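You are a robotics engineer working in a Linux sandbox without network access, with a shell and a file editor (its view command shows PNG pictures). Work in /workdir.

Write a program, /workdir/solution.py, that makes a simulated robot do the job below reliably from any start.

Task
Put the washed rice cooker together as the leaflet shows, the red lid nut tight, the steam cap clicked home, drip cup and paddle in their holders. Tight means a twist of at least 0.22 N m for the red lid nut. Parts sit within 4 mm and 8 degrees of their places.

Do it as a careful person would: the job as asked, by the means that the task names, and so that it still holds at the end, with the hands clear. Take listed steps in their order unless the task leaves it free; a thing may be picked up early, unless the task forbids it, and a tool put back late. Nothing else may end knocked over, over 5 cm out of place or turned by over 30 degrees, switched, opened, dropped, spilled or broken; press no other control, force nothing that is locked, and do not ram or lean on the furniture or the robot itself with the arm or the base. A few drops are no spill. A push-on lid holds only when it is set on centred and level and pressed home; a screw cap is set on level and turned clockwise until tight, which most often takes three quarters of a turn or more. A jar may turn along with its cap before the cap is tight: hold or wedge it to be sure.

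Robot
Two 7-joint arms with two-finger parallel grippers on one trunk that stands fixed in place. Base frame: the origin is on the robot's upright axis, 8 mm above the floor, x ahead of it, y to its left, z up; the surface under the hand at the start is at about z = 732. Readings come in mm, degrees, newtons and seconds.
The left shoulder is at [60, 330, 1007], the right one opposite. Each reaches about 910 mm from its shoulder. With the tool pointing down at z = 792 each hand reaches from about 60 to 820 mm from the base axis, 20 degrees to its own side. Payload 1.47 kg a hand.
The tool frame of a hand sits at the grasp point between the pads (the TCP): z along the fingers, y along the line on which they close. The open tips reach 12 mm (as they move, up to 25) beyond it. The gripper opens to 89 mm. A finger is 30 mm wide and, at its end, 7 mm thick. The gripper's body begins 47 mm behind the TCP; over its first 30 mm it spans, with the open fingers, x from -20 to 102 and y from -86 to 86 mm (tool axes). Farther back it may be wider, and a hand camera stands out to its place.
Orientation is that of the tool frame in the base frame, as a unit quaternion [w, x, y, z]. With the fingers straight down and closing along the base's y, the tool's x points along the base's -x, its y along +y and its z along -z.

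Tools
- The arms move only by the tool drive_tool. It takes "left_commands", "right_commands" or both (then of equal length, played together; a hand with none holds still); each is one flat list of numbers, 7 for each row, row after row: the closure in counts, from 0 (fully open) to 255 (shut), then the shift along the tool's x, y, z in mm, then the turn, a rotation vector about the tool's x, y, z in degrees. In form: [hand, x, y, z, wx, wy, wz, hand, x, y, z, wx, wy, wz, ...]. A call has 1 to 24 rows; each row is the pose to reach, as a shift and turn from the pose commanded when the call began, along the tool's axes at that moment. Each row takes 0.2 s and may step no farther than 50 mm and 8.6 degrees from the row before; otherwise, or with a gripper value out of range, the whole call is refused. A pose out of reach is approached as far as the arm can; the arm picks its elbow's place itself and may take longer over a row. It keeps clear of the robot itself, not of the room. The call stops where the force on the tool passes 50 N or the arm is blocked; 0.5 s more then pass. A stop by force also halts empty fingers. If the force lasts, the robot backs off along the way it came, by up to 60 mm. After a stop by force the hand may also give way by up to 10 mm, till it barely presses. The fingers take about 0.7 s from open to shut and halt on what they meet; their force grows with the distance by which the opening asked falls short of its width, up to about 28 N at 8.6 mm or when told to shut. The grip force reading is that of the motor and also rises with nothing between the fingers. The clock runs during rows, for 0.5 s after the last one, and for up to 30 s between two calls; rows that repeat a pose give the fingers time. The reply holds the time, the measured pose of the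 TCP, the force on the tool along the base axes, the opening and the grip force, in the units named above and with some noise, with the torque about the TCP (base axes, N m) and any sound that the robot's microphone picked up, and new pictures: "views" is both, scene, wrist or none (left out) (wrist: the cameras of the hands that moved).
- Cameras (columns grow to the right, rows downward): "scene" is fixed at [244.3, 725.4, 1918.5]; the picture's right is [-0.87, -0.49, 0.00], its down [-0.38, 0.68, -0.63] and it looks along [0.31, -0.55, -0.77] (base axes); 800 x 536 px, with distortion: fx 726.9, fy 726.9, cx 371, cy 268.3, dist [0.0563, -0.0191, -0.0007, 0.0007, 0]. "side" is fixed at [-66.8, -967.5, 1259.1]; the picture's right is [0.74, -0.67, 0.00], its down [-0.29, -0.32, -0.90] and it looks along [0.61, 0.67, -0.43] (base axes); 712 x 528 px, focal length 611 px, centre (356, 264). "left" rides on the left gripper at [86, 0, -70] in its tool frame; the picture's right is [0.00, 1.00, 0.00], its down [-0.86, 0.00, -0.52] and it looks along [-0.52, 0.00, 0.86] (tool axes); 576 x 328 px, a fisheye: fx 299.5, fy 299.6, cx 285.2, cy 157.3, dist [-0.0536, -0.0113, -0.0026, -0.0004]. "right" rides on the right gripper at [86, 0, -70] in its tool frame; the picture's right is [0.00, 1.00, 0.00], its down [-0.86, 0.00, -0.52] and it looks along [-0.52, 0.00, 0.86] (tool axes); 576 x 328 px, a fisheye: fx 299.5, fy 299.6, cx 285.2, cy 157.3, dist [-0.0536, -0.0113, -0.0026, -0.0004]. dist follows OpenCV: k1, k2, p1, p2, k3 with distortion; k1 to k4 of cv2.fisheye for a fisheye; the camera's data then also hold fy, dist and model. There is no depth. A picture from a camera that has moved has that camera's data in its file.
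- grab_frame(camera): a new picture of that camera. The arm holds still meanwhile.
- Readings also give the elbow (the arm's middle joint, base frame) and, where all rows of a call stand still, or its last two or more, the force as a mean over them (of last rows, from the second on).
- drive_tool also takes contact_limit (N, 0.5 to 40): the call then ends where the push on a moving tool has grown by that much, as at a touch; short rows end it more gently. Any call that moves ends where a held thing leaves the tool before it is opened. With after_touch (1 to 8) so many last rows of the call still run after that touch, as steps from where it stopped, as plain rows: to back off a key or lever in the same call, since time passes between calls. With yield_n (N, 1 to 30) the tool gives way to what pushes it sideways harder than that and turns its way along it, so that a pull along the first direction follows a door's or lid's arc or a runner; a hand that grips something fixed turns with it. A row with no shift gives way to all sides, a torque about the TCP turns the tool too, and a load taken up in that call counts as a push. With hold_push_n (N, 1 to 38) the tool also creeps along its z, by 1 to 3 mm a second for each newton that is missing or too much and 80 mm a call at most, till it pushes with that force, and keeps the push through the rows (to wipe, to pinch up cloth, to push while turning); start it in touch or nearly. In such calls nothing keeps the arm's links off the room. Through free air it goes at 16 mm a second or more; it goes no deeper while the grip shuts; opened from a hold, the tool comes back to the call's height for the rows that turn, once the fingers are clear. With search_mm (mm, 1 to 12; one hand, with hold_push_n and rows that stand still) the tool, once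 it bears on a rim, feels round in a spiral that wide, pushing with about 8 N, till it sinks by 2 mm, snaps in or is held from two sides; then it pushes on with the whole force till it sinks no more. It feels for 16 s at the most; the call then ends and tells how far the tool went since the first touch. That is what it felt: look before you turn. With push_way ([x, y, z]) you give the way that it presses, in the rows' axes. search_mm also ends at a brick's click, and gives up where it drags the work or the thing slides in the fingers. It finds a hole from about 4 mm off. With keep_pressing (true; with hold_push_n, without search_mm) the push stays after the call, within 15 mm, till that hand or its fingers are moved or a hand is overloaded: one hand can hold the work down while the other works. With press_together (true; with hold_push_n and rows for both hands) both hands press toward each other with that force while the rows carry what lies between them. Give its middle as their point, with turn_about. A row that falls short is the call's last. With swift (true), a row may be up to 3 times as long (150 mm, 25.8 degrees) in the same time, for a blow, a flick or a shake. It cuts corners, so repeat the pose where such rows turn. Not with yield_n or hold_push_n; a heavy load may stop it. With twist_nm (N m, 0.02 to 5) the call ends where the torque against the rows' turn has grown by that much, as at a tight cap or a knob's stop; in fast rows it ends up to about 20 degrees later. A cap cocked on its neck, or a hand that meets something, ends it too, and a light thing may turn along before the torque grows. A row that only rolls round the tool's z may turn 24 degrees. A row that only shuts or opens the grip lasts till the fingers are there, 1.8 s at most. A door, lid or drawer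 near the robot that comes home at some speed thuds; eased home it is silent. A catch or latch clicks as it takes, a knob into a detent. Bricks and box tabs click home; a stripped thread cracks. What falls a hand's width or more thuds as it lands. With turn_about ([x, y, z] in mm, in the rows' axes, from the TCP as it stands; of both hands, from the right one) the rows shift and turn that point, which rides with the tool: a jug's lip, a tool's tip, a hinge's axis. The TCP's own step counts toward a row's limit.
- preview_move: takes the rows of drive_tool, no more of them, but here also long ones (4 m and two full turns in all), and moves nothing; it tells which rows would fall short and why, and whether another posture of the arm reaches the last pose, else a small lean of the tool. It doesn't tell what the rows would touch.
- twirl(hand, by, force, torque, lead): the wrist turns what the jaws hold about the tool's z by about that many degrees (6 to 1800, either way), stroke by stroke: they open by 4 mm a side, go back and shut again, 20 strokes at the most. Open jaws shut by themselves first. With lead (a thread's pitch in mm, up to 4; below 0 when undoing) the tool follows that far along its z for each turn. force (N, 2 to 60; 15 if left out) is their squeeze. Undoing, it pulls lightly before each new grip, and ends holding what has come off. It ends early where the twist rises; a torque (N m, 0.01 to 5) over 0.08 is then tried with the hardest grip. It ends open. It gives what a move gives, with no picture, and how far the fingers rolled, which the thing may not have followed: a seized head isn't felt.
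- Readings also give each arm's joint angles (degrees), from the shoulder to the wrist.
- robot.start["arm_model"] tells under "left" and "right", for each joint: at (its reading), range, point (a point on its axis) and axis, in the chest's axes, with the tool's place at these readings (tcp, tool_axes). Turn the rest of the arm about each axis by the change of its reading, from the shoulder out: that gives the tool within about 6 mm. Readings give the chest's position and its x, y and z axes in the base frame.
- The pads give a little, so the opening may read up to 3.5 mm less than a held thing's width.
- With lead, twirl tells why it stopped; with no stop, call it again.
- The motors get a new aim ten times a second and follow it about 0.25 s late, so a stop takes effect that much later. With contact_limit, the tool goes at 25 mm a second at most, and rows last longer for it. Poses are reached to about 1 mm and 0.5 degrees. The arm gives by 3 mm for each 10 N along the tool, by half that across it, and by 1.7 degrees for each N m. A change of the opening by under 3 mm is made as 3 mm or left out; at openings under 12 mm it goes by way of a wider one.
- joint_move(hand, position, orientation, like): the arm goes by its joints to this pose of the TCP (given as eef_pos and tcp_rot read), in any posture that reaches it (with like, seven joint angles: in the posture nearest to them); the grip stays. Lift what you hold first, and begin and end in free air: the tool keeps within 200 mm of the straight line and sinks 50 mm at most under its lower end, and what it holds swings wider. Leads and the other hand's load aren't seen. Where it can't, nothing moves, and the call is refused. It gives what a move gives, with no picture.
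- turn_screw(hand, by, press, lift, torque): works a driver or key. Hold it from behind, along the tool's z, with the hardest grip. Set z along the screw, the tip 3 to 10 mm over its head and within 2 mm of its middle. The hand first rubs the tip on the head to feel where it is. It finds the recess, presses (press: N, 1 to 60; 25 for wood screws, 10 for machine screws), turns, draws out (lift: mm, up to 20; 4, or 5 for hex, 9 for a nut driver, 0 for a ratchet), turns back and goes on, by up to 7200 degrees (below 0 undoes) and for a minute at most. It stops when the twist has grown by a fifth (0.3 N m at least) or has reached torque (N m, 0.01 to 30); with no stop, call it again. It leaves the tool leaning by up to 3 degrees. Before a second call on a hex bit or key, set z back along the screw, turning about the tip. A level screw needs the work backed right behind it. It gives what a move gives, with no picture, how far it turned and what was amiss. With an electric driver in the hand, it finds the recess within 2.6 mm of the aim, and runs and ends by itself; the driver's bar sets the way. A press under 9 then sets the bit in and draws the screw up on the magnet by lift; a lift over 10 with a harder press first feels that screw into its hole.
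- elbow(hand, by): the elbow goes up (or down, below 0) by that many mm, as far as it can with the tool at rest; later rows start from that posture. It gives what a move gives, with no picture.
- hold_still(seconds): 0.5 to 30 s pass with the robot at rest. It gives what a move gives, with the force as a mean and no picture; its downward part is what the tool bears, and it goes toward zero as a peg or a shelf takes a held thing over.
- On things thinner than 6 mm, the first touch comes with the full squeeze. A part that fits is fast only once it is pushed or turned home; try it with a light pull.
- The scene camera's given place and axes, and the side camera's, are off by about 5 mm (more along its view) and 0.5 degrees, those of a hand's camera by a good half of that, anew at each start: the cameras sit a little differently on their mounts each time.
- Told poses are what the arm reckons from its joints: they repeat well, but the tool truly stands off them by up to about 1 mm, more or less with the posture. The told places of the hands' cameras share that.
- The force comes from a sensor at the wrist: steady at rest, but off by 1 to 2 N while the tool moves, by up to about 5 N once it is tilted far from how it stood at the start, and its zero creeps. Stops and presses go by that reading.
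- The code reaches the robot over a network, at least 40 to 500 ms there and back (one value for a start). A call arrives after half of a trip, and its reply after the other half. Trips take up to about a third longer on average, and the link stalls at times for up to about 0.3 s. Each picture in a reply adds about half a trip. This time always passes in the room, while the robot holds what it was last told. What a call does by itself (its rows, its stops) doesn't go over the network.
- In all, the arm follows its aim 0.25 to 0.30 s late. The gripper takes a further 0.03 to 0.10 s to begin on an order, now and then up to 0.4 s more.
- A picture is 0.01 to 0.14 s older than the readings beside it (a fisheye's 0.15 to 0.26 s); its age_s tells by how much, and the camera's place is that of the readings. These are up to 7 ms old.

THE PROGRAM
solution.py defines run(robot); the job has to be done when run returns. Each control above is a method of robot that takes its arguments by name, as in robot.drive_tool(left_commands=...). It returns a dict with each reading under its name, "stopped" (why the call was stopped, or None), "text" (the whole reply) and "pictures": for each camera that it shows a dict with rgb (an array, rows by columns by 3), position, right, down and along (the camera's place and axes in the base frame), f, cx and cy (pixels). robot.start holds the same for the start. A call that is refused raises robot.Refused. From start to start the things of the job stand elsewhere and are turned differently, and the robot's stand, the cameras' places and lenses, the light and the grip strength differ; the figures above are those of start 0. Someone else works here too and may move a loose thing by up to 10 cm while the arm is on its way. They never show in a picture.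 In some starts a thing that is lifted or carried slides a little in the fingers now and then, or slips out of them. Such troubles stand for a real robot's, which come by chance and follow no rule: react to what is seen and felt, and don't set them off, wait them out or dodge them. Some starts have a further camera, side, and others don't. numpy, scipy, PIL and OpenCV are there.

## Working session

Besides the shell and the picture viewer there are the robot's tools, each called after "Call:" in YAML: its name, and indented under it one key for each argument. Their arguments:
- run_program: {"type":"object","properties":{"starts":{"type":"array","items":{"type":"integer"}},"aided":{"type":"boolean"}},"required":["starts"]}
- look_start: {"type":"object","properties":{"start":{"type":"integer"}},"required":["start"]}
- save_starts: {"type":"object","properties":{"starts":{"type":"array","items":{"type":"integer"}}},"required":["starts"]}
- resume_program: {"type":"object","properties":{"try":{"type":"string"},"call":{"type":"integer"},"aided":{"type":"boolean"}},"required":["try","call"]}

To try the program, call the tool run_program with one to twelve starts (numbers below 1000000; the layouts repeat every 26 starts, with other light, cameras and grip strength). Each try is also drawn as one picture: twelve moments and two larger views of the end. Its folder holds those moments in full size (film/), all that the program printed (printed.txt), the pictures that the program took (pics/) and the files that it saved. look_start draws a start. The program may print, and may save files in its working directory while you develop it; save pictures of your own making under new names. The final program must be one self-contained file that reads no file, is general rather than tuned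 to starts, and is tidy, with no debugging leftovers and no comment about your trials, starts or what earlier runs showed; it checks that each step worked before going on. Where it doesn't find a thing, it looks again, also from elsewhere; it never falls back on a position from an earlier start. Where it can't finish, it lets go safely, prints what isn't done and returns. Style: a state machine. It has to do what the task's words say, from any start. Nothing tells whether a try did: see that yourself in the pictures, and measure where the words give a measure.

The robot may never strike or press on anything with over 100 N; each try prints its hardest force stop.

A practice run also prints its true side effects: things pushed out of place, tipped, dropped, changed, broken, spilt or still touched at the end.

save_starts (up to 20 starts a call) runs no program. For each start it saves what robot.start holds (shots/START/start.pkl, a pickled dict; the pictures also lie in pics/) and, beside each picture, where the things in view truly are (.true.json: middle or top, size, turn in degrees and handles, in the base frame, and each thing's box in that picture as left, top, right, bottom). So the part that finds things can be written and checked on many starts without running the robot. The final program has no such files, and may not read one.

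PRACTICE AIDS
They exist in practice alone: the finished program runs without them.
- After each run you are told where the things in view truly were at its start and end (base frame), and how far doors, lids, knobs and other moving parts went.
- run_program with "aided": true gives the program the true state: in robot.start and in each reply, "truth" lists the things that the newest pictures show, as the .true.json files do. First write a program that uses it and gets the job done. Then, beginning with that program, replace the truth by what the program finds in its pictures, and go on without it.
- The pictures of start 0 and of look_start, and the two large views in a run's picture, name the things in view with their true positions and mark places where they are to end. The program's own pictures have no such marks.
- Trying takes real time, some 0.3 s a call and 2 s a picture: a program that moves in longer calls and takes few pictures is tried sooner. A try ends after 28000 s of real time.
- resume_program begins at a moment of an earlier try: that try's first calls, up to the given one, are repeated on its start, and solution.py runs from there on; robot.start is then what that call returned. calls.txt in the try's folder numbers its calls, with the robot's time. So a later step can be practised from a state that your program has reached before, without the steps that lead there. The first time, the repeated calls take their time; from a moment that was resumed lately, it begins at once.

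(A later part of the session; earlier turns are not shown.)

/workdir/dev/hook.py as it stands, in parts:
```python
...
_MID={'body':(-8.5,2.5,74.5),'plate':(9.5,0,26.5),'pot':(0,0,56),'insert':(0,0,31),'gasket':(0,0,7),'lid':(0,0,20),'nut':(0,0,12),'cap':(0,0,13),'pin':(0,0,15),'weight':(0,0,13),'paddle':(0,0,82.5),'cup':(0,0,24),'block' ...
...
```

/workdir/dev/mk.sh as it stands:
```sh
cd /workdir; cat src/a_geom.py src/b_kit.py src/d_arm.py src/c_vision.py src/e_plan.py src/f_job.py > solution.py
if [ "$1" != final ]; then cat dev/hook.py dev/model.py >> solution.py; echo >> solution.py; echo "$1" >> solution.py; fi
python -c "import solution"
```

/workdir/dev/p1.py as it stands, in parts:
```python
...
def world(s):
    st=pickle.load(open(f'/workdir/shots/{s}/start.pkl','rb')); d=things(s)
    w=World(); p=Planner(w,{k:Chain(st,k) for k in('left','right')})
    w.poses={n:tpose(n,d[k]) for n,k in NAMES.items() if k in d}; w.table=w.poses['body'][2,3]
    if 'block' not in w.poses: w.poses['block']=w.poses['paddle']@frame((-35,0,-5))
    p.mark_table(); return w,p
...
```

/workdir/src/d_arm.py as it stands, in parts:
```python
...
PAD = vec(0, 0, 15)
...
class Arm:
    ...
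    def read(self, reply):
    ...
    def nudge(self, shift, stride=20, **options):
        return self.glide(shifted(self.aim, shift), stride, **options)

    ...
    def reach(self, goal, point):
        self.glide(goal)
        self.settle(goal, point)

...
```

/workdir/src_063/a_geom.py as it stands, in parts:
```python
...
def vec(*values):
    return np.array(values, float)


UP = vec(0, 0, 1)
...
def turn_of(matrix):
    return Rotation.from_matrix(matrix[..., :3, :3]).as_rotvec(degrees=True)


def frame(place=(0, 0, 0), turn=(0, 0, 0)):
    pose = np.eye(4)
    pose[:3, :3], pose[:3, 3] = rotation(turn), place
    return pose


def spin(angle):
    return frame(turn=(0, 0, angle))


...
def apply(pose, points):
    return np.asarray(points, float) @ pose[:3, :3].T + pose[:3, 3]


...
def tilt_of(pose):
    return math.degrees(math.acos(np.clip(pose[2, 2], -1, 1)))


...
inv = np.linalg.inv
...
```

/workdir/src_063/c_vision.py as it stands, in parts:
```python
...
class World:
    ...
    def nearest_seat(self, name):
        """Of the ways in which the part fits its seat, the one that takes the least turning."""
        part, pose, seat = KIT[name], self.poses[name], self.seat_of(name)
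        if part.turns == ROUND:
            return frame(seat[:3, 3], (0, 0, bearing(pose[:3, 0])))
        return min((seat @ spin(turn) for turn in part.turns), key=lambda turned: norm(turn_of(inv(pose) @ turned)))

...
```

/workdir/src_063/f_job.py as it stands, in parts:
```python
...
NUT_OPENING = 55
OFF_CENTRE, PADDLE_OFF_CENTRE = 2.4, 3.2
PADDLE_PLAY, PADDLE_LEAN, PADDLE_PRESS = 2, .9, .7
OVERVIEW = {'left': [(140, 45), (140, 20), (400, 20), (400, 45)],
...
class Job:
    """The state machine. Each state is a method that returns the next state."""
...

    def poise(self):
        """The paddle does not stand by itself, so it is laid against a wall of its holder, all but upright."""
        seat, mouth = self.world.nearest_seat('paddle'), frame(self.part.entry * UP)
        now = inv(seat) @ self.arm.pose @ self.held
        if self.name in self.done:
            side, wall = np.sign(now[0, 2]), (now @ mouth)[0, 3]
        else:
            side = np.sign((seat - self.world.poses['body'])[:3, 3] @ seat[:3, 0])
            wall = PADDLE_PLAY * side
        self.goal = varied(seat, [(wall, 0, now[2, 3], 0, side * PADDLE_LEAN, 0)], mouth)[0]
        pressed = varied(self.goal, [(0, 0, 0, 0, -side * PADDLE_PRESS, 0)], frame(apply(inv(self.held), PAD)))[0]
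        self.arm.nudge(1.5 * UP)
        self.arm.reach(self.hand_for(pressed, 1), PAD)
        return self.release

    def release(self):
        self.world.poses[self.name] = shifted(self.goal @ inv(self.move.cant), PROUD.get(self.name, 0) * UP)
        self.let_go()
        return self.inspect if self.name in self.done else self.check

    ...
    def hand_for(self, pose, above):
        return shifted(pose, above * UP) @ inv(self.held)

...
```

Call:
resume_program:
  try: "064_start175"
  call: 493
  aided: true

```text
start 175: the program ran to its end; ended at 2798 s after 533 calls; force stops 0; side effects: none; picture: runs/065_start175/film.png
truly, at the start (base frame, mm): rice cooker body middle [726.0, -207.0, 824.0], turned -101.0 degrees; inner pot middle [887.0, 74.0, 806.0], turned -84.0 degrees; steaming insert middle [658.0, 47.0, 781.0], turned -87.0 degrees; grey sealing gasket middle [578.0, -445.0, 757.0], turned -102.0 degrees; steel pressure plate middle [811.0, -477.0, 776.0], turned -100.0 degrees; cream lid shell middle [599.0, -671.0, 770.0], turned -106.0 degrees; pressure weight middle [703.0, 209.0, 763.0], turned -125.0 degrees; red float pin middle [675.0, 329.0, 770.0], turned -101.0 degrees; drip cup middle [859.0, -625.0, 774.0], turned -94.0 degrees; rice paddle middle [743.0, 290.0, 837.0], turned -101.0 degrees; red lid nut middle [551.0, 178.0, 762.0], turned -75.0 degrees; black steam cap middle [672.0, 284.0, 773.0], turned -101.0 degrees
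truly, at the end (base frame, mm): rice cooker body middle [726.0, -207.0, 824.0], turned -101.0 degrees; inner pot middle [735.0, -210.0, 841.0], turned -101.0 degrees; steaming insert middle [734.0, -211.0, 820.0], turned -113.0 degrees; grey sealing gasket middle [734.0, -211.0, 880.0], turned -54.0 degrees; steel pressure plate middle [743.0, -213.0, 907.0], turned -101.0 degrees; cream lid shell middle [733.0, -211.0, 910.0], turned -101.0 degrees; pressure weight middle [785.0, -221.0, 931.0], turned -151.0 degrees; red float pin middle [755.0, -162.0, 909.0], turned -55.0 degrees; drip cup middle [757.0, -85.0, 824.0], turned 80.0 degrees; rice paddle middle [710.0, -340.0, 862.0], turned -14.0 degrees; red lid nut middle [734.0, -211.0, 926.0], turned -125.0 degrees; black steam cap middle [735.0, -264.0, 915.0], turned -70.0 degrees
```

```bash
cd /workdir; grep -E "^EXP|Trouble|Error|END" runs/065_start175/printed.txt | cut -c1-200
```

```text
EXP twist 4 now [0.2 0.2 0.9] [-0.1 -0.1  0. ] dF [ 1.2 -0.3 -0.1] dT [-1. -7.  0.]
EXP   at once est [  -1.6 -130.7] foot [  -1.6 -130.3] tilt 0.3 true [  -1.  -130.5] tilt 0 yaw 3.0 body [726.0, -207.0, 824.0] -101.0
EXP   later   est [  -1.7 -130.7] foot [  -1.7 -130.2] tilt 0.3 true [  -1.  -130.5] tilt 0 yaw 3.0 body [726.0, -207.0, 824.0] -101.0
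EXP twist 5 now [-1.1 -1.1  0.8] [-0.3 -0.1 -0.1] dF [-0.2 -0.4  0.3] dT [-13.   0.  -3.]
EXP   at once est [  -1.3 -131.2] foot [  -1.4 -129.5] tilt 1.2 true [  -0.8 -131.5] tilt 1 yaw 4.0 body [726.0, -207.0, 824.0] -101.0
EXP   later   est [  -1.2 -131.2] foot [  -1.3 -129.5] tilt 1.1 true [  -0.8 -131.5] tilt 1 yaw 4.0 body [726.0, -207.0, 824.0] -101.0
EXP twist 3 now [-1.6 -0.2  0.8] [0.1 0.1 0.1] dF [ 0.2 -0.1 -0.4] dT [ 3. -1.  3.]
EXP   at once est [  -0.7 -136.2] foot [  -1.  -127.9] tilt 5.7 true [   0.2 -136.4] tilt 6 yaw 0.0 body [726.0, -207.0, 824.0] -101.0
EXP   later   est [  -0.3 -136.1] foot [  -0.7 -127.9] tilt 5.7 true [   0.2 -136.4] tilt 6 yaw 0.0 body [726.0, -207.0, 824.0] -101.0
EXP twist -4 now [-1.2 -0.3  0.9] [-0.2 -0.1 -0.2] dF [ 1.8 -2.5 -0.3] dT [ -5. -17.  24.]
EXP   at once est [   0.1 -130.4] foot [   0.1 -130.2] tilt 0.2 true [   1.  -130.1] tilt 0 yaw -3.0 body [726.0, -207.0, 824.0] -101.0
EXP   later   est [   0.2 -130.4] foot [   0.2 -130.1] tilt 0.2 true [   1.  -130.1] tilt 0 yaw -3.0 body [726.0, -207.0, 824.0] -101.0
EXP twist -5 now [ 0.2 -0.4  1.4] [-0.2 -0.2 -0.1] dF [-0.5  1.8  0.5] dT [ 8.  9. 13.]
EXP   at once est [  -0.7 -131. ] foot [  -0.6 -130. ] tilt 0.8 true [  -0.8 -131.5] tilt 1 yaw -3.0 body [726.0, -207.0, 824.0] -101.0
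EXP   later   est [  -0.9 -130.9] foot [  -0.8 -129.8] tilt 0.8 true [  -0.8 -131.5] tilt 1 yaw -3.0 body [726.0, -207.0, 824.0] -101.0
EXP twist 6 now [ 0.  -0.1  1.6] [-0.   0.1 -0. ] dF [-2.   0.8  0.5] dT [  1.  23. -26.]
EXP   at once est [  -0.9 -130.2] foot [  -0.9 -130.1] tilt 0.1 true [  -1.  -130.5] tilt 0 yaw 4.0 body [726.0, -207.0, 824.0] -101.0
EXP   later   est [  -1.2 -130.2] foot [  -1.3 -130.1] tilt 0.1 true [  -1.  -130.5] tilt 0 yaw 4.0 body [726.0, -207.0, 824.0] -101.0
EXP twist 4.5 now [ 0.1 -1.   1.1] [-0.  -0.3 -0.1] dF [-0.4 -0.3  0.2] dT [-3. -2. -3.]
EXP   at once est [  -1.3 -131.7] foot [  -1.4 -129.4] tilt 1.6 true [  -0.8 -131.5] tilt 2 yaw 3.0 body [726.0, -207.0, 824.0] -101.0
EXP   later   est [  -1.2 -131.8] foot [  -1.4 -129.4] tilt 1.6 true [  -0.8 -131.5] tilt 2 yaw 3.0 body [726.0, -207.0, 824.0] -101.0
EXP twist -4.5 now [-0.2  0.1  1.4] [ 0.1 -0.1 -0. ] dF [-0.2 -2.6 -0.1] dT [-2.  1. 32.]
EXP   at once est [   0.7 -130.7] foot [   0.7 -130.2] tilt 0.3 true [   1.2 -131.1] tilt 0 yaw -3.0 body [726.0, -207.0, 824.0] -101.0
EXP   later   est [   0.6 -130.7] foot [   0.7 -130.3] tilt 0.3 true [   1.2 -131.1] tilt 0 yaw -3.0 body [726.0, -207.0, 824.0] -101.0
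END ['paddle'] t2797
```

```bash
cd /workdir; python - <<'E'
p='src/f_job.py'; s=open(p).read()
a=s.index("    def poise(self):"); b=s.index("    def release(self):")
s=s[:a]+'''    def poise(self):
        """The paddle does not stand by itself, so it is turned until its blade touches both walls of its holder."""
        arm, seat = self.arm, self.world.nearest_seat('paddle')
        above = (arm.pose @ self.held - seat)[2, 3] + 1
        arm.nudge(1.5 * UP)
        arm.reach(self.hand_for(seat, above), PAD)
        idle = arm.torque[2]
        for angle in PADDLE_PLAY + np.arange(0, 3.5, .6):
            arm.reach(self.hand_for(seat @ spin(angle), above), PAD)
            if idle - arm.torque[2] > PADDLE_SNUG:
                break
        self.goal = seat @ spin(PADDLE_PLAY)
        return self.release

'''+s[b:]
s=s.replace("PADDLE_PLAY, PADDLE_LEAN, PADDLE_PRESS = 2, .9, .7","PADDLE_PLAY, PADDLE_SNUG = 3.5, .17")
s=s.replace("OFF_CENTRE, PADDLE_OFF_CENTRE = 2.4, 3.2","OFF_CENTRE, PADDLE_OFF_CENTRE = 2.4, 3")
open(p,'w').write(s)
E
cat > dev/w2.py <<'E'
_PRE=True; _ONLY=['paddle']
_MODE=['normal','spoil','normal','spoil','spoil']
_po,_in=Job.poise,Job.inspect
def _poise(self):
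    if _MODE[0]=='spoil' and 'paddle' not in self.done: print('EXP spoil'); return self.release
    f,t,n=self.arm.force,self.arm.torque,_R.n
    r=_po(self); now=inv(self.world.nearest_seat('paddle'))@self.arm.pose@self.held
    print('EXP poise',self.arm.side,'lean %.0f'%(180-tilt_of(self.arm.pose)),'redo' if 'paddle' in self.done else '','calls',_R.n-n,'turn',turn_of(now),'dF',self.arm.force-f,'dT',np.round((self.arm.torque-t)*100))
    return r
def _inspect(self):
    r=_in(self)
    q=inv(self.world.poses['body'])@self.world.poses['paddle']; T=_R.T; B=frame(T['body']['centre'],(0,0,T['body']['yaw']+90))@frame(-vec(*_MID['body']))
    print('EXP     est',apply(q,_MID['paddle'])[:2],'tilt %.1f'%tilt_of(q),'true',apply(inv(B),T['paddle']['centre'])[:2],'tilt',T['paddle']['tilt'],'yaw',(T['paddle']['yaw']-T['body']['yaw'])%180-90,'body',T['body']['centre'],T['body']['yaw'])
    if not self.todo:
        _MODE.pop(0)
        if _MODE: self.todo=['paddle']; self.done.remove('paddle')
    return r
Job.poise=_poise; Job.inspect=_inspect
E
bash dev/mk.sh "$(cat dev/w2.py)"
```

```text
(no output)
```

Call:
resume_program:
  try: "064_start175"
  call: 493
  aided: true

```text
start 175: the program ran to its end; ended at 1633 s after 426 calls; force stops 0; side effects: none; picture: runs/066_start175/film.png
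truly, at the start (base frame, mm): rice cooker body middle [726.0, -207.0, 824.0], turned -101.0 degrees; inner pot middle [887.0, 74.0, 806.0], turned -84.0 degrees; steaming insert middle [658.0, 47.0, 781.0], turned -87.0 degrees; grey sealing gasket middle [578.0, -445.0, 757.0], turned -102.0 degrees; steel pressure plate middle [811.0, -477.0, 776.0], turned -100.0 degrees; cream lid shell middle [599.0, -671.0, 770.0], turned -106.0 degrees; pressure weight middle [703.0, 209.0, 763.0], turned -125.0 degrees; red float pin middle [675.0, 329.0, 770.0], turned -101.0 degrees; drip cup middle [859.0, -625.0, 774.0], turned -94.0 degrees; rice paddle middle [743.0, 290.0, 837.0], turned -101.0 degrees; red lid nut middle [551.0, 178.0, 762.0], turned -75.0 degrees; black steam cap middle [672.0, 284.0, 773.0], turned -101.0 degrees
truly, at the end (base frame, mm): rice cooker body middle [726.0, -207.0, 824.0], turned -101.0 degrees; inner pot middle [735.0, -210.0, 841.0], turned -101.0 degrees; grey sealing gasket middle [734.0, -211.0, 880.0], turned -54.0 degrees; steel pressure plate middle [743.0, -213.0, 907.0], turned -101.0 degrees; cream lid shell middle [733.0, -211.0, 910.0], turned -101.0 degrees; pressure weight middle [785.0, -221.0, 931.0], turned -151.0 degrees; red float pin middle [755.0, -162.0, 909.0], turned -55.0 degrees; drip cup middle [757.0, -85.0, 824.0], turned 80.0 degrees; rice paddle middle [710.0, -340.0, 862.0], turned -8.0 degrees; red lid nut middle [734.0, -211.0, 926.0], turned -125.0 degrees; black steam cap middle [735.0, -264.0, 915.0], turned -70.0 degrees
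```

```bash
cd /workdir; grep -E "^EXP|Trouble|Error|END" runs/066_start175/printed.txt | cut -c1-200
```

```text
EXP poise right lean 61  calls 19 turn [-0.2  0.   4.8] dF [ 1.3  1.8 -0.6] dT [ -5.  -3. -37.]
EXP     est [  -0.9 -130.6] tilt 0.6 true [  -1.  -130.5] tilt 1 yaw 4.0 body [726.0, -207.0, 824.0] -101.0
EXP spoil
EXP     est [   1.9 -135.7] tilt 5.2 true [   2.1 -136. ] tilt 5 yaw 0.0 body [726.0, -207.0, 824.0] -101.0
EXP poise right lean 63 redo calls 16 turn [-0.1  0.3  5.5] dF [-0.2 -1.1 -1.2] dT [ -7.   7. -26.]
EXP     est [   0.5 -131.9] tilt 1.4 true [   0.4 -132.3] tilt 1 yaw 2.0 body [726.0, -207.0, 824.0] -101.0
EXP poise right lean 64  calls 20 turn [ 0.  -0.1  6.1] dF [-1.   1.4 -0.1] dT [  6.   4. -35.]
EXP     est [   1.4 -130.8] tilt 0.8 true [   2.2 -130.9] tilt 1 yaw 4.0 body [726.0, -207.0, 824.0] -101.0
EXP spoil
EXP     est [   0.6 -135.7] tilt 5.2 true [   1.1 -136.2] tilt 5 yaw 0.0 body [726.0, -207.0, 824.0] -101.0
EXP poise right lean 63 redo calls 7 turn [0.1 0.2 4.5] dF [-1.9 -2.  -0.3] dT [ -5.  15. -24.]
EXP     est [  -0.4 -130.8] tilt 0.4 true [   0.2 -131.3] tilt 1 yaw 3.0 body [726.0, -207.0, 824.0] -101.0
EXP spoil
EXP     est [  -0.2 -133.5] tilt 2.1 true [  -0.4 -133.5] tilt 2 yaw 0.0 body [726.0, -207.0, 824.0] -101.0
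EXP poise right lean 63 redo calls 21 turn [-0.2  0.2  4.9] dF [-1.7 -2.3  1.1] dT [ -2.  10. -39.]
EXP     est [   0.5 -130.8] tilt 0.4 true [   1.2 -131.1] tilt 0 yaw 3.0 body [726.0, -207.0, 824.0] -101.0
END [] t1632
```

```bash
cd /workdir; bash dev/mk.sh final; rm -rf src_067; cp -r src src_067; diff -r src_063 src; awk 'length>120' solution.py | wc -l; grep -c "dev hook" solution.py; md5sum solution.py; python -m pyflakes solution.py 2>&1 | head
```

```text
diff -r src_063/f_job.py src/f_job.py
10,11c10,11
< OFF_CENTRE, PADDLE_OFF_CENTRE = 2.4, 3.2
< PADDLE_PLAY, PADDLE_LEAN, PADDLE_PRESS = 2, .9, .7
---
> OFF_CENTRE, PADDLE_OFF_CENTRE = 2.4, 3
> PADDLE_PLAY, PADDLE_SNUG = 3.5, .17
251,262c251,261
<         """The paddle does not stand by itself, so it is laid against a wall of its holder, all but upright."""
<         seat, mouth = self.world.nearest_seat('paddle'), frame(self.part.entry * UP)
<         now = inv(seat) @ self.arm.pose @ self.held
<         if self.name in self.done:
<             side, wall = np.sign(now[0, 2]), (now @ mouth)[0, 3]
<         else:
<             side = np.sign((seat - self.world.poses['body'])[:3, 3] @ seat[:3, 0])
<             wall = PADDLE_PLAY * side
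<         self.goal = varied(seat, [(wall, 0, now[2, 3], 0, side * PADDLE_LEAN, 0)], mouth)[0]
<         pressed = varied(self.goal, [(0, 0, 0, 0, -side * PADDLE_PRESS, 0)], frame(apply(inv(self.held), PAD)))[0]
<         self.arm.nudge(1.5 * UP)
<         self.arm.reach(self.hand_for(pressed, 1), PAD)
---
>         """The paddle does not stand by itself, so it is turned until its blade touches both walls of its holder."""
>         arm, seat = self.arm, self.world.nearest_seat('paddle')
>         above = (arm.pose @ self.held - seat)[2, 3] + 1
>         arm.nudge(1.5 * UP)
>         arm.reach(self.hand_for(seat, above), PAD)
>         idle = arm.torque[2]
>         for angle in PADDLE_PLAY + np.arange(0, 3.5, .6):
>             arm.reach(self.hand_for(seat @ spin(angle), above), PAD)
>             if idle - arm.torque[2] > PADDLE_SNUG:
>                 break
>         self.goal = seat @ spin(PADDLE_PLAY)
0
0
ecea8336ea04c444b1505e3435d5c69f  solution.py
python3.13: No module named pyflakes
```

Call:
run_program:
  starts: [182,183,184,185,186,187,188,189,190,191]

```text
start 182: the program ran to its end; ended at 1026 s after 489 calls; force stops 0; side effects: none; picture: runs/067_start182/film.png
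truly, at the start (base frame, mm): rice cooker body middle [669.0, -189.0, 806.0], turned -95.0 degrees; inner pot middle [888.0, 73.0, 788.0], turned -84.0 degrees; steaming insert middle [662.0, 62.0, 763.0], turned -95.0 degrees; grey sealing gasket middle [573.0, -442.0, 739.0], turned -100.0 degrees; steel pressure plate middle [815.0, -469.0, 758.0], turned -97.0 degrees; cream lid shell middle [527.0, -662.0, 752.0], turned -103.0 degrees; pressure weight middle [565.0, 103.0, 745.0], turned -94.0 degrees; red float pin middle [531.0, 323.0, 752.0], turned -87.0 degrees; drip cup middle [722.0, -618.0, 756.0], turned -125.0 degrees; rice paddle middle [606.0, 301.0, 819.0], turned -87.0 degrees; red lid nut middle [713.0, 179.0, 744.0], turned -81.0 degrees; black steam cap middle [538.0, 278.0, 755.0], turned -87.0 degrees; draining block middle [572.0, 299.0, 753.0], turned -87.0 degrees
truly, at the end (base frame, mm): rice cooker body middle [669.0, -189.0, 806.0], turned -95.0 degrees; inner pot middle [679.0, -191.0, 823.0], turned -96.0 degrees; steaming insert middle [679.0, -192.0, 802.0], turned -116.0 degrees; grey sealing gasket middle [679.0, -191.0, 862.0], turned -76.0 degrees; steel pressure plate middle [687.0, -192.0, 889.0], turned -96.0 degrees; cream lid shell middle [677.0, -191.0, 892.0], turned -96.0 degrees; pressure weight middle [730.0, -196.0, 913.0], turned -123.0 degrees; red float pin middle [695.0, -140.0, 891.0], turned -111.0 degrees; drip cup middle [689.0, -64.0, 806.0], turned -95.0 degrees; rice paddle middle [665.0, -321.0, 844.0], turned -1.0 degrees; red lid nut middle [678.0, -190.0, 908.0], turned -37.0 degrees; black steam cap middle [684.0, -244.0, 897.0], turned -81.0 degrees; draining block middle [572.0, 299.0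, 753.0], turned -87.0 degrees
The inner pot is in place.
The steaming insert is in place.
The sealing gasket is in place.
The pressure plate is in place.
The lid shell is in place.
The red lid nut is in place.
The steam cap is in place.
The float pin is in place.
Trouble: the fingers did not close on the pressure weight
The pressure weight is in place.
The rice paddle is in place.
The drip cup is in place.

start 183: the program ran to its end; ended at 809 s after 493 calls; force stops 0; side effects: none; picture: runs/067_start183/film.png
truly, at the start (base frame, mm): rice cooker body middle [704.0, -98.0, 819.0], turned -90.0 degrees; inner pot middle [872.0, 208.0, 800.0], turned -98.0 degrees; steaming insert middle [675.0, 148.0, 775.0], turned -88.0 degrees; grey sealing gasket middle [632.0, -349.0, 751.0], turned -92.0 degrees; steel pressure plate middle [870.0, -357.0, 771.0], turned -90.0 degrees; cream lid shell middle [637.0, -572.0, 764.0], turned -102.0 degrees; pressure weight middle [565.0, 157.0, 758.0], turned -84.0 degrees; red float pin middle [629.0, 435.0, 764.0], turned -108.0 degrees; drip cup middle [826.0, -521.0, 768.0], turned -91.0 degrees; rice paddle middle [691.0, 388.0, 832.0], turned -108.0 degrees; red lid nut middle [483.0, 207.0, 756.0], turned -52.0 degrees; black steam cap middle [620.0, 391.0, 767.0], turned -108.0 degrees
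truly, at the end (base frame, mm): rice cooker body middle [704.0, -98.0, 819.0], turned -90.0 degrees; inner pot middle [712.0, -99.0, 835.0], turned -91.0 degrees; steaming insert middle [712.0, -100.0, 814.0], turned -119.0 degrees; grey sealing gasket middle [711.0, -99.0, 874.0], turned -107.0 degrees; steel pressure plate middle [721.0, -100.0, 902.0], turned -91.0 degrees; cream lid shell middle [711.0, -101.0, 904.0], turned -91.0 degrees; pressure weight middle [763.0, -101.0, 926.0], turned -85.0 degrees; red float pin middle [724.0, -49.0, 903.0], turned -91.0 degrees; drip cup middle [713.0, 28.0, 818.0], turned -90.0 degrees; rice paddle middle [713.0, -231.0, 857.0], turned 3.0 degrees; red lid nut middle [711.0, -100.0, 920.0], turned -96.0 degrees; black steam cap middle [722.0, -153.0, 909.0], turned -61.0 degrees; draining block middle [659.0, 399.0, 765.0], turned -108.0 degrees
The inner pot is in place.
The steaming insert is in place.
The sealing gasket is in place.
The pressure plate is in place.
The lid shell is in place.
The red lid nut is in place.
The steam cap is in place.
The float pin is in place.
The pressure weight is in place.
The rice paddle is in place.
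The drip cup is in place.

start 184: the program ran to its end; ended at 1509 s after 721 calls; force stops 0; side effects: none; picture: runs/067_start184/film.png
truly, at the start (base frame, mm): rice cooker body middle [662.0, -161.0, 810.0], turned -97.0 degrees; inner pot middle [917.0, 109.0, 791.0], turned -78.0 degrees; steaming insert middle [692.0, 68.0, 766.0], turned -97.0 degrees; grey sealing gasket middle [506.0, -419.0, 742.0], turned -106.0 degrees; steel pressure plate middle [810.0, -452.0, 762.0], turned -97.0 degrees; cream lid shell middle [584.0, -659.0, 755.0], turned -93.0 degrees; pressure weight middle [755.0, 161.0, 748.0], turned -107.0 degrees; red float pin middle [622.0, 324.0, 755.0], turned -78.0 degrees; drip cup middle [768.0, -633.0, 759.0], turned -79.0 degrees; rice paddle middle [699.0, 315.0, 823.0], turned -78.0 degrees; red lid nut middle [555.0, 138.0, 747.0], turned -66.0 degrees; black steam cap middle [636.0, 281.0, 758.0], turned -78.0 degrees; draining block middle [666.0, 308.0, 756.0], turned -78.0 degrees
truly, at the end (base frame, mm): rice cooker body middle [662.0, -161.0, 810.0], turned -97.0 degrees; inner pot middle [673.0, -164.0, 826.0], turned -99.0 degrees; steaming insert middle [672.0, -164.0, 805.0], turned -121.0 degrees; grey sealing gasket middle [672.0, -165.0, 865.0], turned -84.0 degrees; steel pressure plate middle [681.0, -166.0, 893.0], turned -98.0 degrees; cream lid shell middle [672.0, -164.0, 895.0], turned -98.0 degrees; pressure weight middle [724.0, -171.0, 916.0], turned -176.0 degrees; red float pin middle [691.0, -114.0, 894.0], turned -53.0 degrees; drip cup middle [687.0, -37.0, 809.0], turned -97.0 degrees; rice paddle middle [654.0, -296.0, 848.0], turned -5.0 degrees; red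 lid nut middle [672.0, -164.0, 911.0], turned -96.0 degrees; black steam cap middle [676.0, -217.0, 900.0], turned 126.0 degrees
Trouble: the left arm was stopped on its way: stopped in row 8 (left hand): the held thing left the tool; the commanded pose is now the measured one
The inner pot is in place.
The steaming insert is in place.
The sealing gasket is in place.
The pressure plate is in place.
The lid shell is in place.
The red lid nut is in place.
The steam cap is in place.
The float pin is in place.
The pressure weight is in place.
The rice paddle is in place.
Trouble: the drip cup slipped out of the fingers
Trouble: the drip cup slipped out of the fingers
The drip cup is in place.

start 185: the program ran to its end; ended at 840 s after 502 calls; force stops 0; side effects: none; picture: runs/067_start185/film.png
truly, at the start (base frame, mm): rice cooker body middle [674.0, -238.0, 817.0], turned -98.0 degrees; inner pot middle [835.0, 19.0, 799.0], turned -99.0 degrees; steaming insert middle [614.0, 25.0, 774.0], turned -106.0 degrees; grey sealing gasket middle [469.0, -468.0, 750.0], turned -101.0 degrees; steel pressure plate middle [776.0, -526.0, 769.0], turned -99.0 degrees; cream lid shell middle [514.0, -705.0, 763.0], turned -100.0 degrees; pressure weight middle [693.0, 123.0, 756.0], turned -71.0 degrees; red float pin middle [602.0, 288.0, 763.0], turned -95.0 degrees; drip cup middle [690.0, -666.0, 767.0], turned -73.0 degrees; rice paddle middle [674.0, 257.0, 830.0], turned -95.0 degrees; red lid nut middle [539.0, 179.0, 755.0], turned -109.0 degrees; black steam cap middle [604.0, 243.0, 766.0], turned -95.0 degrees
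truly, at the end (base frame, mm): rice cooker body middle [674.0, -238.0, 817.0], turned -98.0 degrees; inner pot middle [685.0, -241.0, 834.0], turned -98.0 degrees; steaming insert middle [684.0, -240.0, 813.0], turned -114.0 degrees; grey sealing gasket middle [685.0, -241.0, 873.0], turned -65.0 degrees; steel pressure plate middle [694.0, -243.0, 900.0], turned -98.0 degrees; cream lid shell middle [685.0, -241.0, 903.0], turned -97.0 degrees; pressure weight middle [736.0, -248.0, 924.0], turned -98.0 degrees; red float pin middle [704.0, -191.0, 902.0], turned -143.0 degrees; drip cup middle [700.0, -114.0, 817.0], turned 82.0 degrees; rice paddle middle [665.0, -371.0, 855.0], turned -4.0 degrees; red lid nut middle [684.0, -242.0, 919.0], turned -154.0 degrees; black steam cap middle [690.0, -295.0, 908.0], turned 173.0 degrees
The inner pot is in place.
The steaming insert is in place.
The sealing gasket is in place.
The pressure plate is in place.
The lid shell is in place.
The red lid nut is in place.
The steam cap is in place.
The float pin is in place.
The pressure weight is in place.
The rice paddle is in place.
The drip cup is in place.

start 186: the program ran to its end; ended at 223 s after 137 calls; force stops 0; side effects: none; picture: runs/067_start186/film.png
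truly, at the start (base frame, mm): rice cooker body middle [669.0, -234.0, 822.0], turned -102.0 degrees; inner pot middle [872.0, 48.0, 803.0], turned -102.0 degrees; steaming insert middle [557.0, 38.0, 778.0], turned -105.0 degrees; grey sealing gasket middle [515.0, -482.0, 754.0], turned -94.0 degrees; steel pressure plate middle [766.0, -507.0, 774.0], turned -100.0 degrees; cream lid shell middle [558.0, -703.0, 767.0], turned -104.0 degrees; pressure weight middle [691.0, 68.0, 760.0], turned -85.0 degrees; red float pin middle [623.0, 279.0, 767.0], turned -108.0 degrees; drip cup middle [700.0, -688.0, 771.0], turned -78.0 degrees; rice paddle middle [686.0, 233.0, 835.0], turned -108.0 degrees; red lid nut middle [529.0, 174.0, 759.0], turned -109.0 degrees; black steam cap middle [614.0, 235.0, 770.0], turned -108.0 degrees
truly, at the end (base frame, mm): rice cooker body middle [669.0, -234.0, 822.0], turned -102.0 degrees; inner pot middle [889.0, 94.0, 803.0], turned -124.0 degrees; steaming insert middle [557.0, 38.0, 778.0], turned -105.0 degrees; grey sealing gasket middle [515.0, -482.0, 754.0], turned -94.0 degrees; steel pressure plate middle [766.0, -507.0, 774.0], turned -100.0 degrees; cream lid shell middle [558.0, -703.0, 767.0], turned -104.0 degrees; pressure weight middle [691.0, 68.0, 760.0], turned -85.0 degrees; red float pin middle [623.0, 279.0, 767.0], turned -108.0 degrees; drip cup middle [700.0, -688.0, 771.0], turned -78.0 degrees; rice paddle middle [686.0, 233.0, 835.0], turned -108.0 degrees; red lid nut middle [529.0, 174.0, 759.0], turned -109.0 degrees; black steam cap middle [614.0, 235.0, 770.0], turned -108.0 degrees
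Trouble: the left arm was stopped on its way: stopped in row 8 (left hand): the held thing left the tool; the commanded pose is now the measured one
Trouble: no grip found for the inner pot
Trouble: no grip found for the inner pot
Trouble: no grip found for the inner pot
Trouble: no grip found for the inner pot
Trouble: no grip found for the inner pot
Trouble: no grip found for the inner pot
Trouble: no grip found for the inner pot
Not done: inner pot, steaming insert, sealing gasket, pressure plate, lid shell, red lid nut, steam cap, float pin, pressure weight, rice paddle, drip cup

start 187: the program ran to its end; ended at 816 s after 493 calls; force stops 0; side effects: none; picture: runs/067_start187/film.png
truly, at the start (base frame, mm): rice cooker body middle [675.0, -161.0, 824.0], turned -90.0 degrees; inner pot middle [814.0, 119.0, 806.0], turned -81.0 degrees; steaming insert middle [544.0, 81.0, 781.0], turned -86.0 degrees; grey sealing gasket middle [554.0, -417.0, 757.0], turned -98.0 degrees; steel pressure plate middle [798.0, -425.0, 776.0], turned -92.0 degrees; cream lid shell middle [617.0, -639.0, 770.0], turned -85.0 degrees; pressure weight middle [634.0, 212.0, 763.0], turned -79.0 degrees; red float pin middle [554.0, 346.0, 770.0], turned -101.0 degrees; drip cup middle [820.0, -550.0, 774.0], turned -77.0 degrees; rice paddle middle [621.0, 307.0, 837.0], turned -101.0 degrees; red lid nut middle [504.0, 208.0, 762.0], turned -81.0 degrees; black steam cap middle [550.0, 301.0, 773.0], turned -101.0 degrees; draining block middle [588.0, 314.0, 771.0], turned -101.0 degrees
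truly, at the end (base frame, mm): rice cooker body middle [675.0, -161.0, 824.0], turned -90.0 degrees; inner pot middle [685.0, -162.0, 841.0], turned -90.0 degrees; steaming insert middle [684.0, -162.0, 820.0], turned -104.0 degrees; grey sealing gasket middle [684.0, -162.0, 880.0], turned -68.0 degrees; steel pressure plate middle [693.0, -162.0, 907.0], turned -92.0 degrees; cream lid shell middle [684.0, -161.0, 910.0], turned -92.0 degrees; pressure weight middle [634.0, 212.0, 763.0], turned -79.0 degrees; red float pin middle [712.0, 8.0, 756.0], turned -123.0 degrees; drip cup middle [820.0, -550.0, 774.0], turned -77.0 degrees; rice paddle middle [621.0, 307.0, 837.0], turned -101.0 degrees; red lid nut middle [683.0, -161.0, 926.0], turned -122.0 degrees; black steam cap middle [694.0, -214.0, 915.0], turned 163.0 degrees; draining block middle [588.0, 314.0, 771.0], turned -101.0 degrees
The inner pot is in place.
The steaming insert is in place.
The sealing gasket is in place.
The pressure plate is in place.
The lid shell is in place.
The red lid nut is in place.
The steam cap is in place.
Trouble: the left arm was stopped on its way: stopped in row 11 (left hand): the held thing left the tool; the commanded pose is now the measured one
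Trouble: no grip found for the float pin
Trouble: no grip found for the float pin
Trouble: no grip found for the float pin
Trouble: no grip found for the float pin
Trouble: no grip found for the float pin
Trouble: no grip found for the float pin
Trouble: no grip found for the float pin
Not done: float pin, pressure weight, rice paddle, drip cup

start 188: the program ran to its end; ended at 947 s after 513 calls; force stops 0; side effects: none; picture: runs/067_start188/film.png
truly, at the start (base frame, mm): rice cooker body middle [644.0, -76.0, 816.0], turned -88.0 degrees; inner pot middle [896.0, 100.0, 797.0], turned -71.0 degrees; steaming insert middle [556.0, 166.0, 772.0], turned -90.0 degrees; grey sealing gasket middle [601.0, -341.0, 748.0], turned -94.0 degrees; steel pressure plate middle [833.0, -326.0, 768.0], turned -88.0 degrees; cream lid shell middle [595.0, -563.0, 761.0], turned -73.0 degrees; pressure weight middle [655.0, 305.0, 754.0], turned -81.0 degrees; red float pin middle [599.0, 424.0, 761.0], turned -67.0 degrees; drip cup middle [825.0, -501.0, 765.0], turned -74.0 degrees; rice paddle middle [676.0, 429.0, 829.0], turned -67.0 degrees; red lid nut middle [457.0, 278.0, 753.0], turned -93.0 degrees; black steam cap middle [621.0, 384.0, 764.0], turned -67.0 degrees
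truly, at the end (base frame, mm): rice cooker body middle [644.0, -76.0, 816.0], turned -88.0 degrees; inner pot middle [654.0, -76.0, 832.0], turned -89.0 degrees; steaming insert middle [653.0, -77.0, 811.0], turned -103.0 degrees; grey sealing gasket middle [654.0, -77.0, 871.0], turned -77.0 degrees; steel pressure plate middle [663.0, -77.0, 899.0], turned -89.0 degrees; cream lid shell middle [653.0, -78.0, 901.0], turned -89.0 degrees; pressure weight middle [706.0, -77.0, 922.0], turned -155.0 degrees; red float pin middle [665.0, -26.0, 900.0], turned -134.0 degrees; drip cup middle [649.0, 50.0, 815.0], turned 92.0 degrees; rice paddle middle [656.0, -209.0, 854.0], turned 5.0 degrees; red lid nut middle [654.0, -78.0, 917.0], turned -143.0 degrees; black steam cap middle [666.0, -130.0, 906.0], turned -179.0 degrees; draining block middle [645.0, 416.0, 762.0], turned -67.0 degrees
The inner pot is in place.
The steaming insert is in place.
The sealing gasket is in place.
The pressure plate is in place.
The lid shell is in place.
The red lid nut is in place.
The steam cap is in place.
The float pin is in place.
The pressure weight is in place.
The rice paddle is in place.
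The drip cup is in place.

start 189: the program ran to its end; ended at 856 s after 514 calls; force stops 0; side effects: none; picture: runs/067_start189/film.png
truly, at the start (base frame, mm): rice cooker body middle [645.0, -172.0, 817.0], turned -94.0 degrees; inner pot middle [867.0, 114.0, 798.0], turned -84.0 degrees; steaming insert middle [650.0, 65.0, 773.0], turned -97.0 degrees; grey sealing gasket middle [569.0, -431.0, 749.0], turned -99.0 degrees; steel pressure plate middle [794.0, -452.0, 769.0], turned -100.0 degrees; cream lid shell middle [540.0, -635.0, 762.0], turned -97.0 degrees; pressure weight middle [687.0, 187.0, 755.0], turned -84.0 degrees; red float pin middle [603.0, 322.0, 762.0], turned -79.0 degrees; drip cup middle [678.0, -625.0, 766.0], turned -74.0 degrees; rice paddle middle [680.0, 312.0, 830.0], turned -79.0 degrees; red lid nut middle [521.0, 90.0, 754.0], turned -131.0 degrees; black steam cap middle [617.0, 279.0, 765.0], turned -79.0 degrees
truly, at the end (base frame, mm): rice cooker body middle [645.0, -172.0, 817.0], turned -94.0 degrees; inner pot middle [655.0, -173.0, 833.0], turned -95.0 degrees; steaming insert middle [655.0, -174.0, 812.0], turned -117.0 degrees; grey sealing gasket middle [654.0, -174.0, 872.0], turned -74.0 degrees; steel pressure plate middle [663.0, -175.0, 900.0], turned -94.0 degrees; cream lid shell middle [654.0, -175.0, 902.0], turned -94.0 degrees; pressure weight middle [706.0, -179.0, 923.0], turned -121.0 degrees; red float pin middle [670.0, -125.0, 901.0], turned -49.0 degrees; drip cup middle [663.0, -47.0, 816.0], turned 86.0 degrees; rice paddle middle [645.0, -305.0, 855.0], turned 0.0 degrees; red lid nut middle [654.0, -175.0, 918.0], turned -174.0 degrees; black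 steam cap middle [662.0, -228.0, 907.0], turned -64.0 degrees; draining block middle [647.0, 306.0, 763.0], turned -79.0 degrees
Trouble: the inner pot slipped out of the fingers
The inner pot is in place.
The steaming insert is in place.
The sealing gasket is in place.
Trouble: the fingers did not close on the pressure plate
The pressure plate is in place.
The lid shell is in place.
The red lid nut is in place.
The steam cap is in place.
The float pin is in place.
The pressure weight is in place.
The rice paddle is in place.
The drip cup is in place.

start 190: the program ran to its end; ended at 959 s after 522 calls; force stops 0; side effects: none; picture: runs/067_start190/film.png
truly, at the start (base frame, mm): rice cooker body middle [674.0, -180.0, 813.0], turned -99.0 degrees; inner pot middle [882.0, 107.0, 795.0], turned -86.0 degrees; steaming insert middle [633.0, 65.0, 770.0], turned -108.0 degrees; grey sealing gasket middle [579.0, -421.0, 746.0], turned -103.0 degrees; steel pressure plate middle [787.0, -466.0, 765.0], turned -95.0 degrees; cream lid shell middle [601.0, -660.0, 759.0], turned -81.0 degrees; pressure weight middle [748.0, 207.0, 752.0], turned -98.0 degrees; red float pin middle [567.0, 340.0, 759.0], turned -99.0 degrees; drip cup middle [772.0, -629.0, 763.0], turned -70.0 degrees; rice paddle middle [635.0, 303.0, 826.0], turned -99.0 degrees; red lid nut middle [628.0, 194.0, 751.0], turned -70.0 degrees; black steam cap middle [565.0, 295.0, 762.0], turned -99.0 degrees; draining block middle [602.0, 309.0, 760.0], turned -99.0 degrees
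truly, at the end (base frame, mm): rice cooker body middle [674.0, -180.0, 813.0], turned -99.0 degrees; inner pot middle [683.0, -185.0, 830.0], turned -99.0 degrees; steaming insert middle [684.0, -184.0, 809.0], turned -117.0 degrees; grey sealing gasket middle [682.0, -184.0, 869.0], turned -83.0 degrees; steel pressure plate middle [692.0, -185.0, 896.0], turned -100.0 degrees; cream lid shell middle [682.0, -183.0, 899.0], turned -99.0 degrees; pressure weight middle [734.0, -191.0, 920.0], turned 163.0 degrees; red float pin middle [702.0, -134.0, 898.0], turned -70.0 degrees; drip cup middle [701.0, -58.0, 813.0], turned -98.0 degrees; rice paddle middle [661.0, -314.0, 851.0], turned -6.0 degrees; red lid nut middle [682.0, -183.0, 915.0], turned -118.0 degrees; black steam cap middle [686.0, -236.0, 904.0], turned -85.0 degrees; draining block middle [602.0, 309.0, 760.0], turned -99.0 degrees
The inner pot is in place.
The steaming insert is in place.
The sealing gasket is in place.
The pressure plate is in place.
The lid shell is in place.
The red lid nut is in place.
The steam cap is in place.
The float pin is in place.
The pressure weight is in place.
The rice paddle is in place.
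The drip cup is in place.

start 191: the program ran to its end; ended at 963 s after 566 calls; force stops 0; side effects: none; picture: runs/067_start191/film.png
truly, at the start (base frame, mm): rice cooker body middle [655.0, 2.0, 822.0], turned -81.0 degrees; inner pot middle [830.0, 288.0, 804.0], turned -85.0 degrees; steaming insert middle [613.0, 243.0, 779.0], turned -93.0 degrees; grey sealing gasket middle [618.0, -267.0, 755.0], turned -88.0 degrees; steel pressure plate middle [822.0, -257.0, 774.0], turned -85.0 degrees; cream lid shell middle [652.0, -493.0, 768.0], turned -56.0 degrees; pressure weight middle [467.0, 221.0, 761.0], turned -104.0 degrees; red float pin middle [549.0, 529.0, 768.0], turned -87.0 degrees; drip cup middle [870.0, -419.0, 772.0], turned -99.0 degrees; rice paddle middle [624.0, 508.0, 835.0], turned -87.0 degrees; red lid nut middle [450.0, 307.0, 759.0], turned -95.0 degrees; black steam cap middle [557.0, 484.0, 770.0], turned -87.0 degrees
truly, at the end (base frame, mm): rice cooker body middle [655.0, 2.0, 822.0], turned -81.0 degrees; inner pot middle [665.0, 0.0, 839.0], turned -81.0 degrees; steaming insert middle [665.0, 1.0, 818.0], turned -98.0 degrees; grey sealing gasket middle [665.0, 1.0, 878.0], turned -31.0 degrees; steel pressure plate middle [674.0, 3.0, 905.0], turned -82.0 degrees; cream lid shell middle [665.0, 2.0, 908.0], turned -82.0 degrees; pressure weight middle [716.0, 10.0, 929.0], turned -171.0 degrees; red float pin middle [669.0, 56.0, 907.0], turned -158.0 degrees; drip cup middle [644.0, 127.0, 822.0], turned 99.0 degrees; rice paddle middle [684.0, -127.0, 860.0], turned -168.0 degrees; red lid nut middle [665.0, 2.0, 923.0], turned -139.0 degrees; black steam cap middle [684.0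, -48.0, 913.0], turned -89.0 degrees; draining block middle [590.0, 506.0, 769.0], turned -87.0 degrees
The inner pot is in place.
The steaming insert is in place.
The sealing gasket is in place.
The pressure plate is in place.
The lid shell is in place.
The red lid nut is in place.
The steam cap is in place.
The float pin is in place.
The pressure weight is in place.
Trouble: the left arm was stopped on its way: stopped in row 12 (left hand): the held thing left the tool; the commanded pose is now the measured one
The rice paddle is in place.
The drip cup is in place.
```

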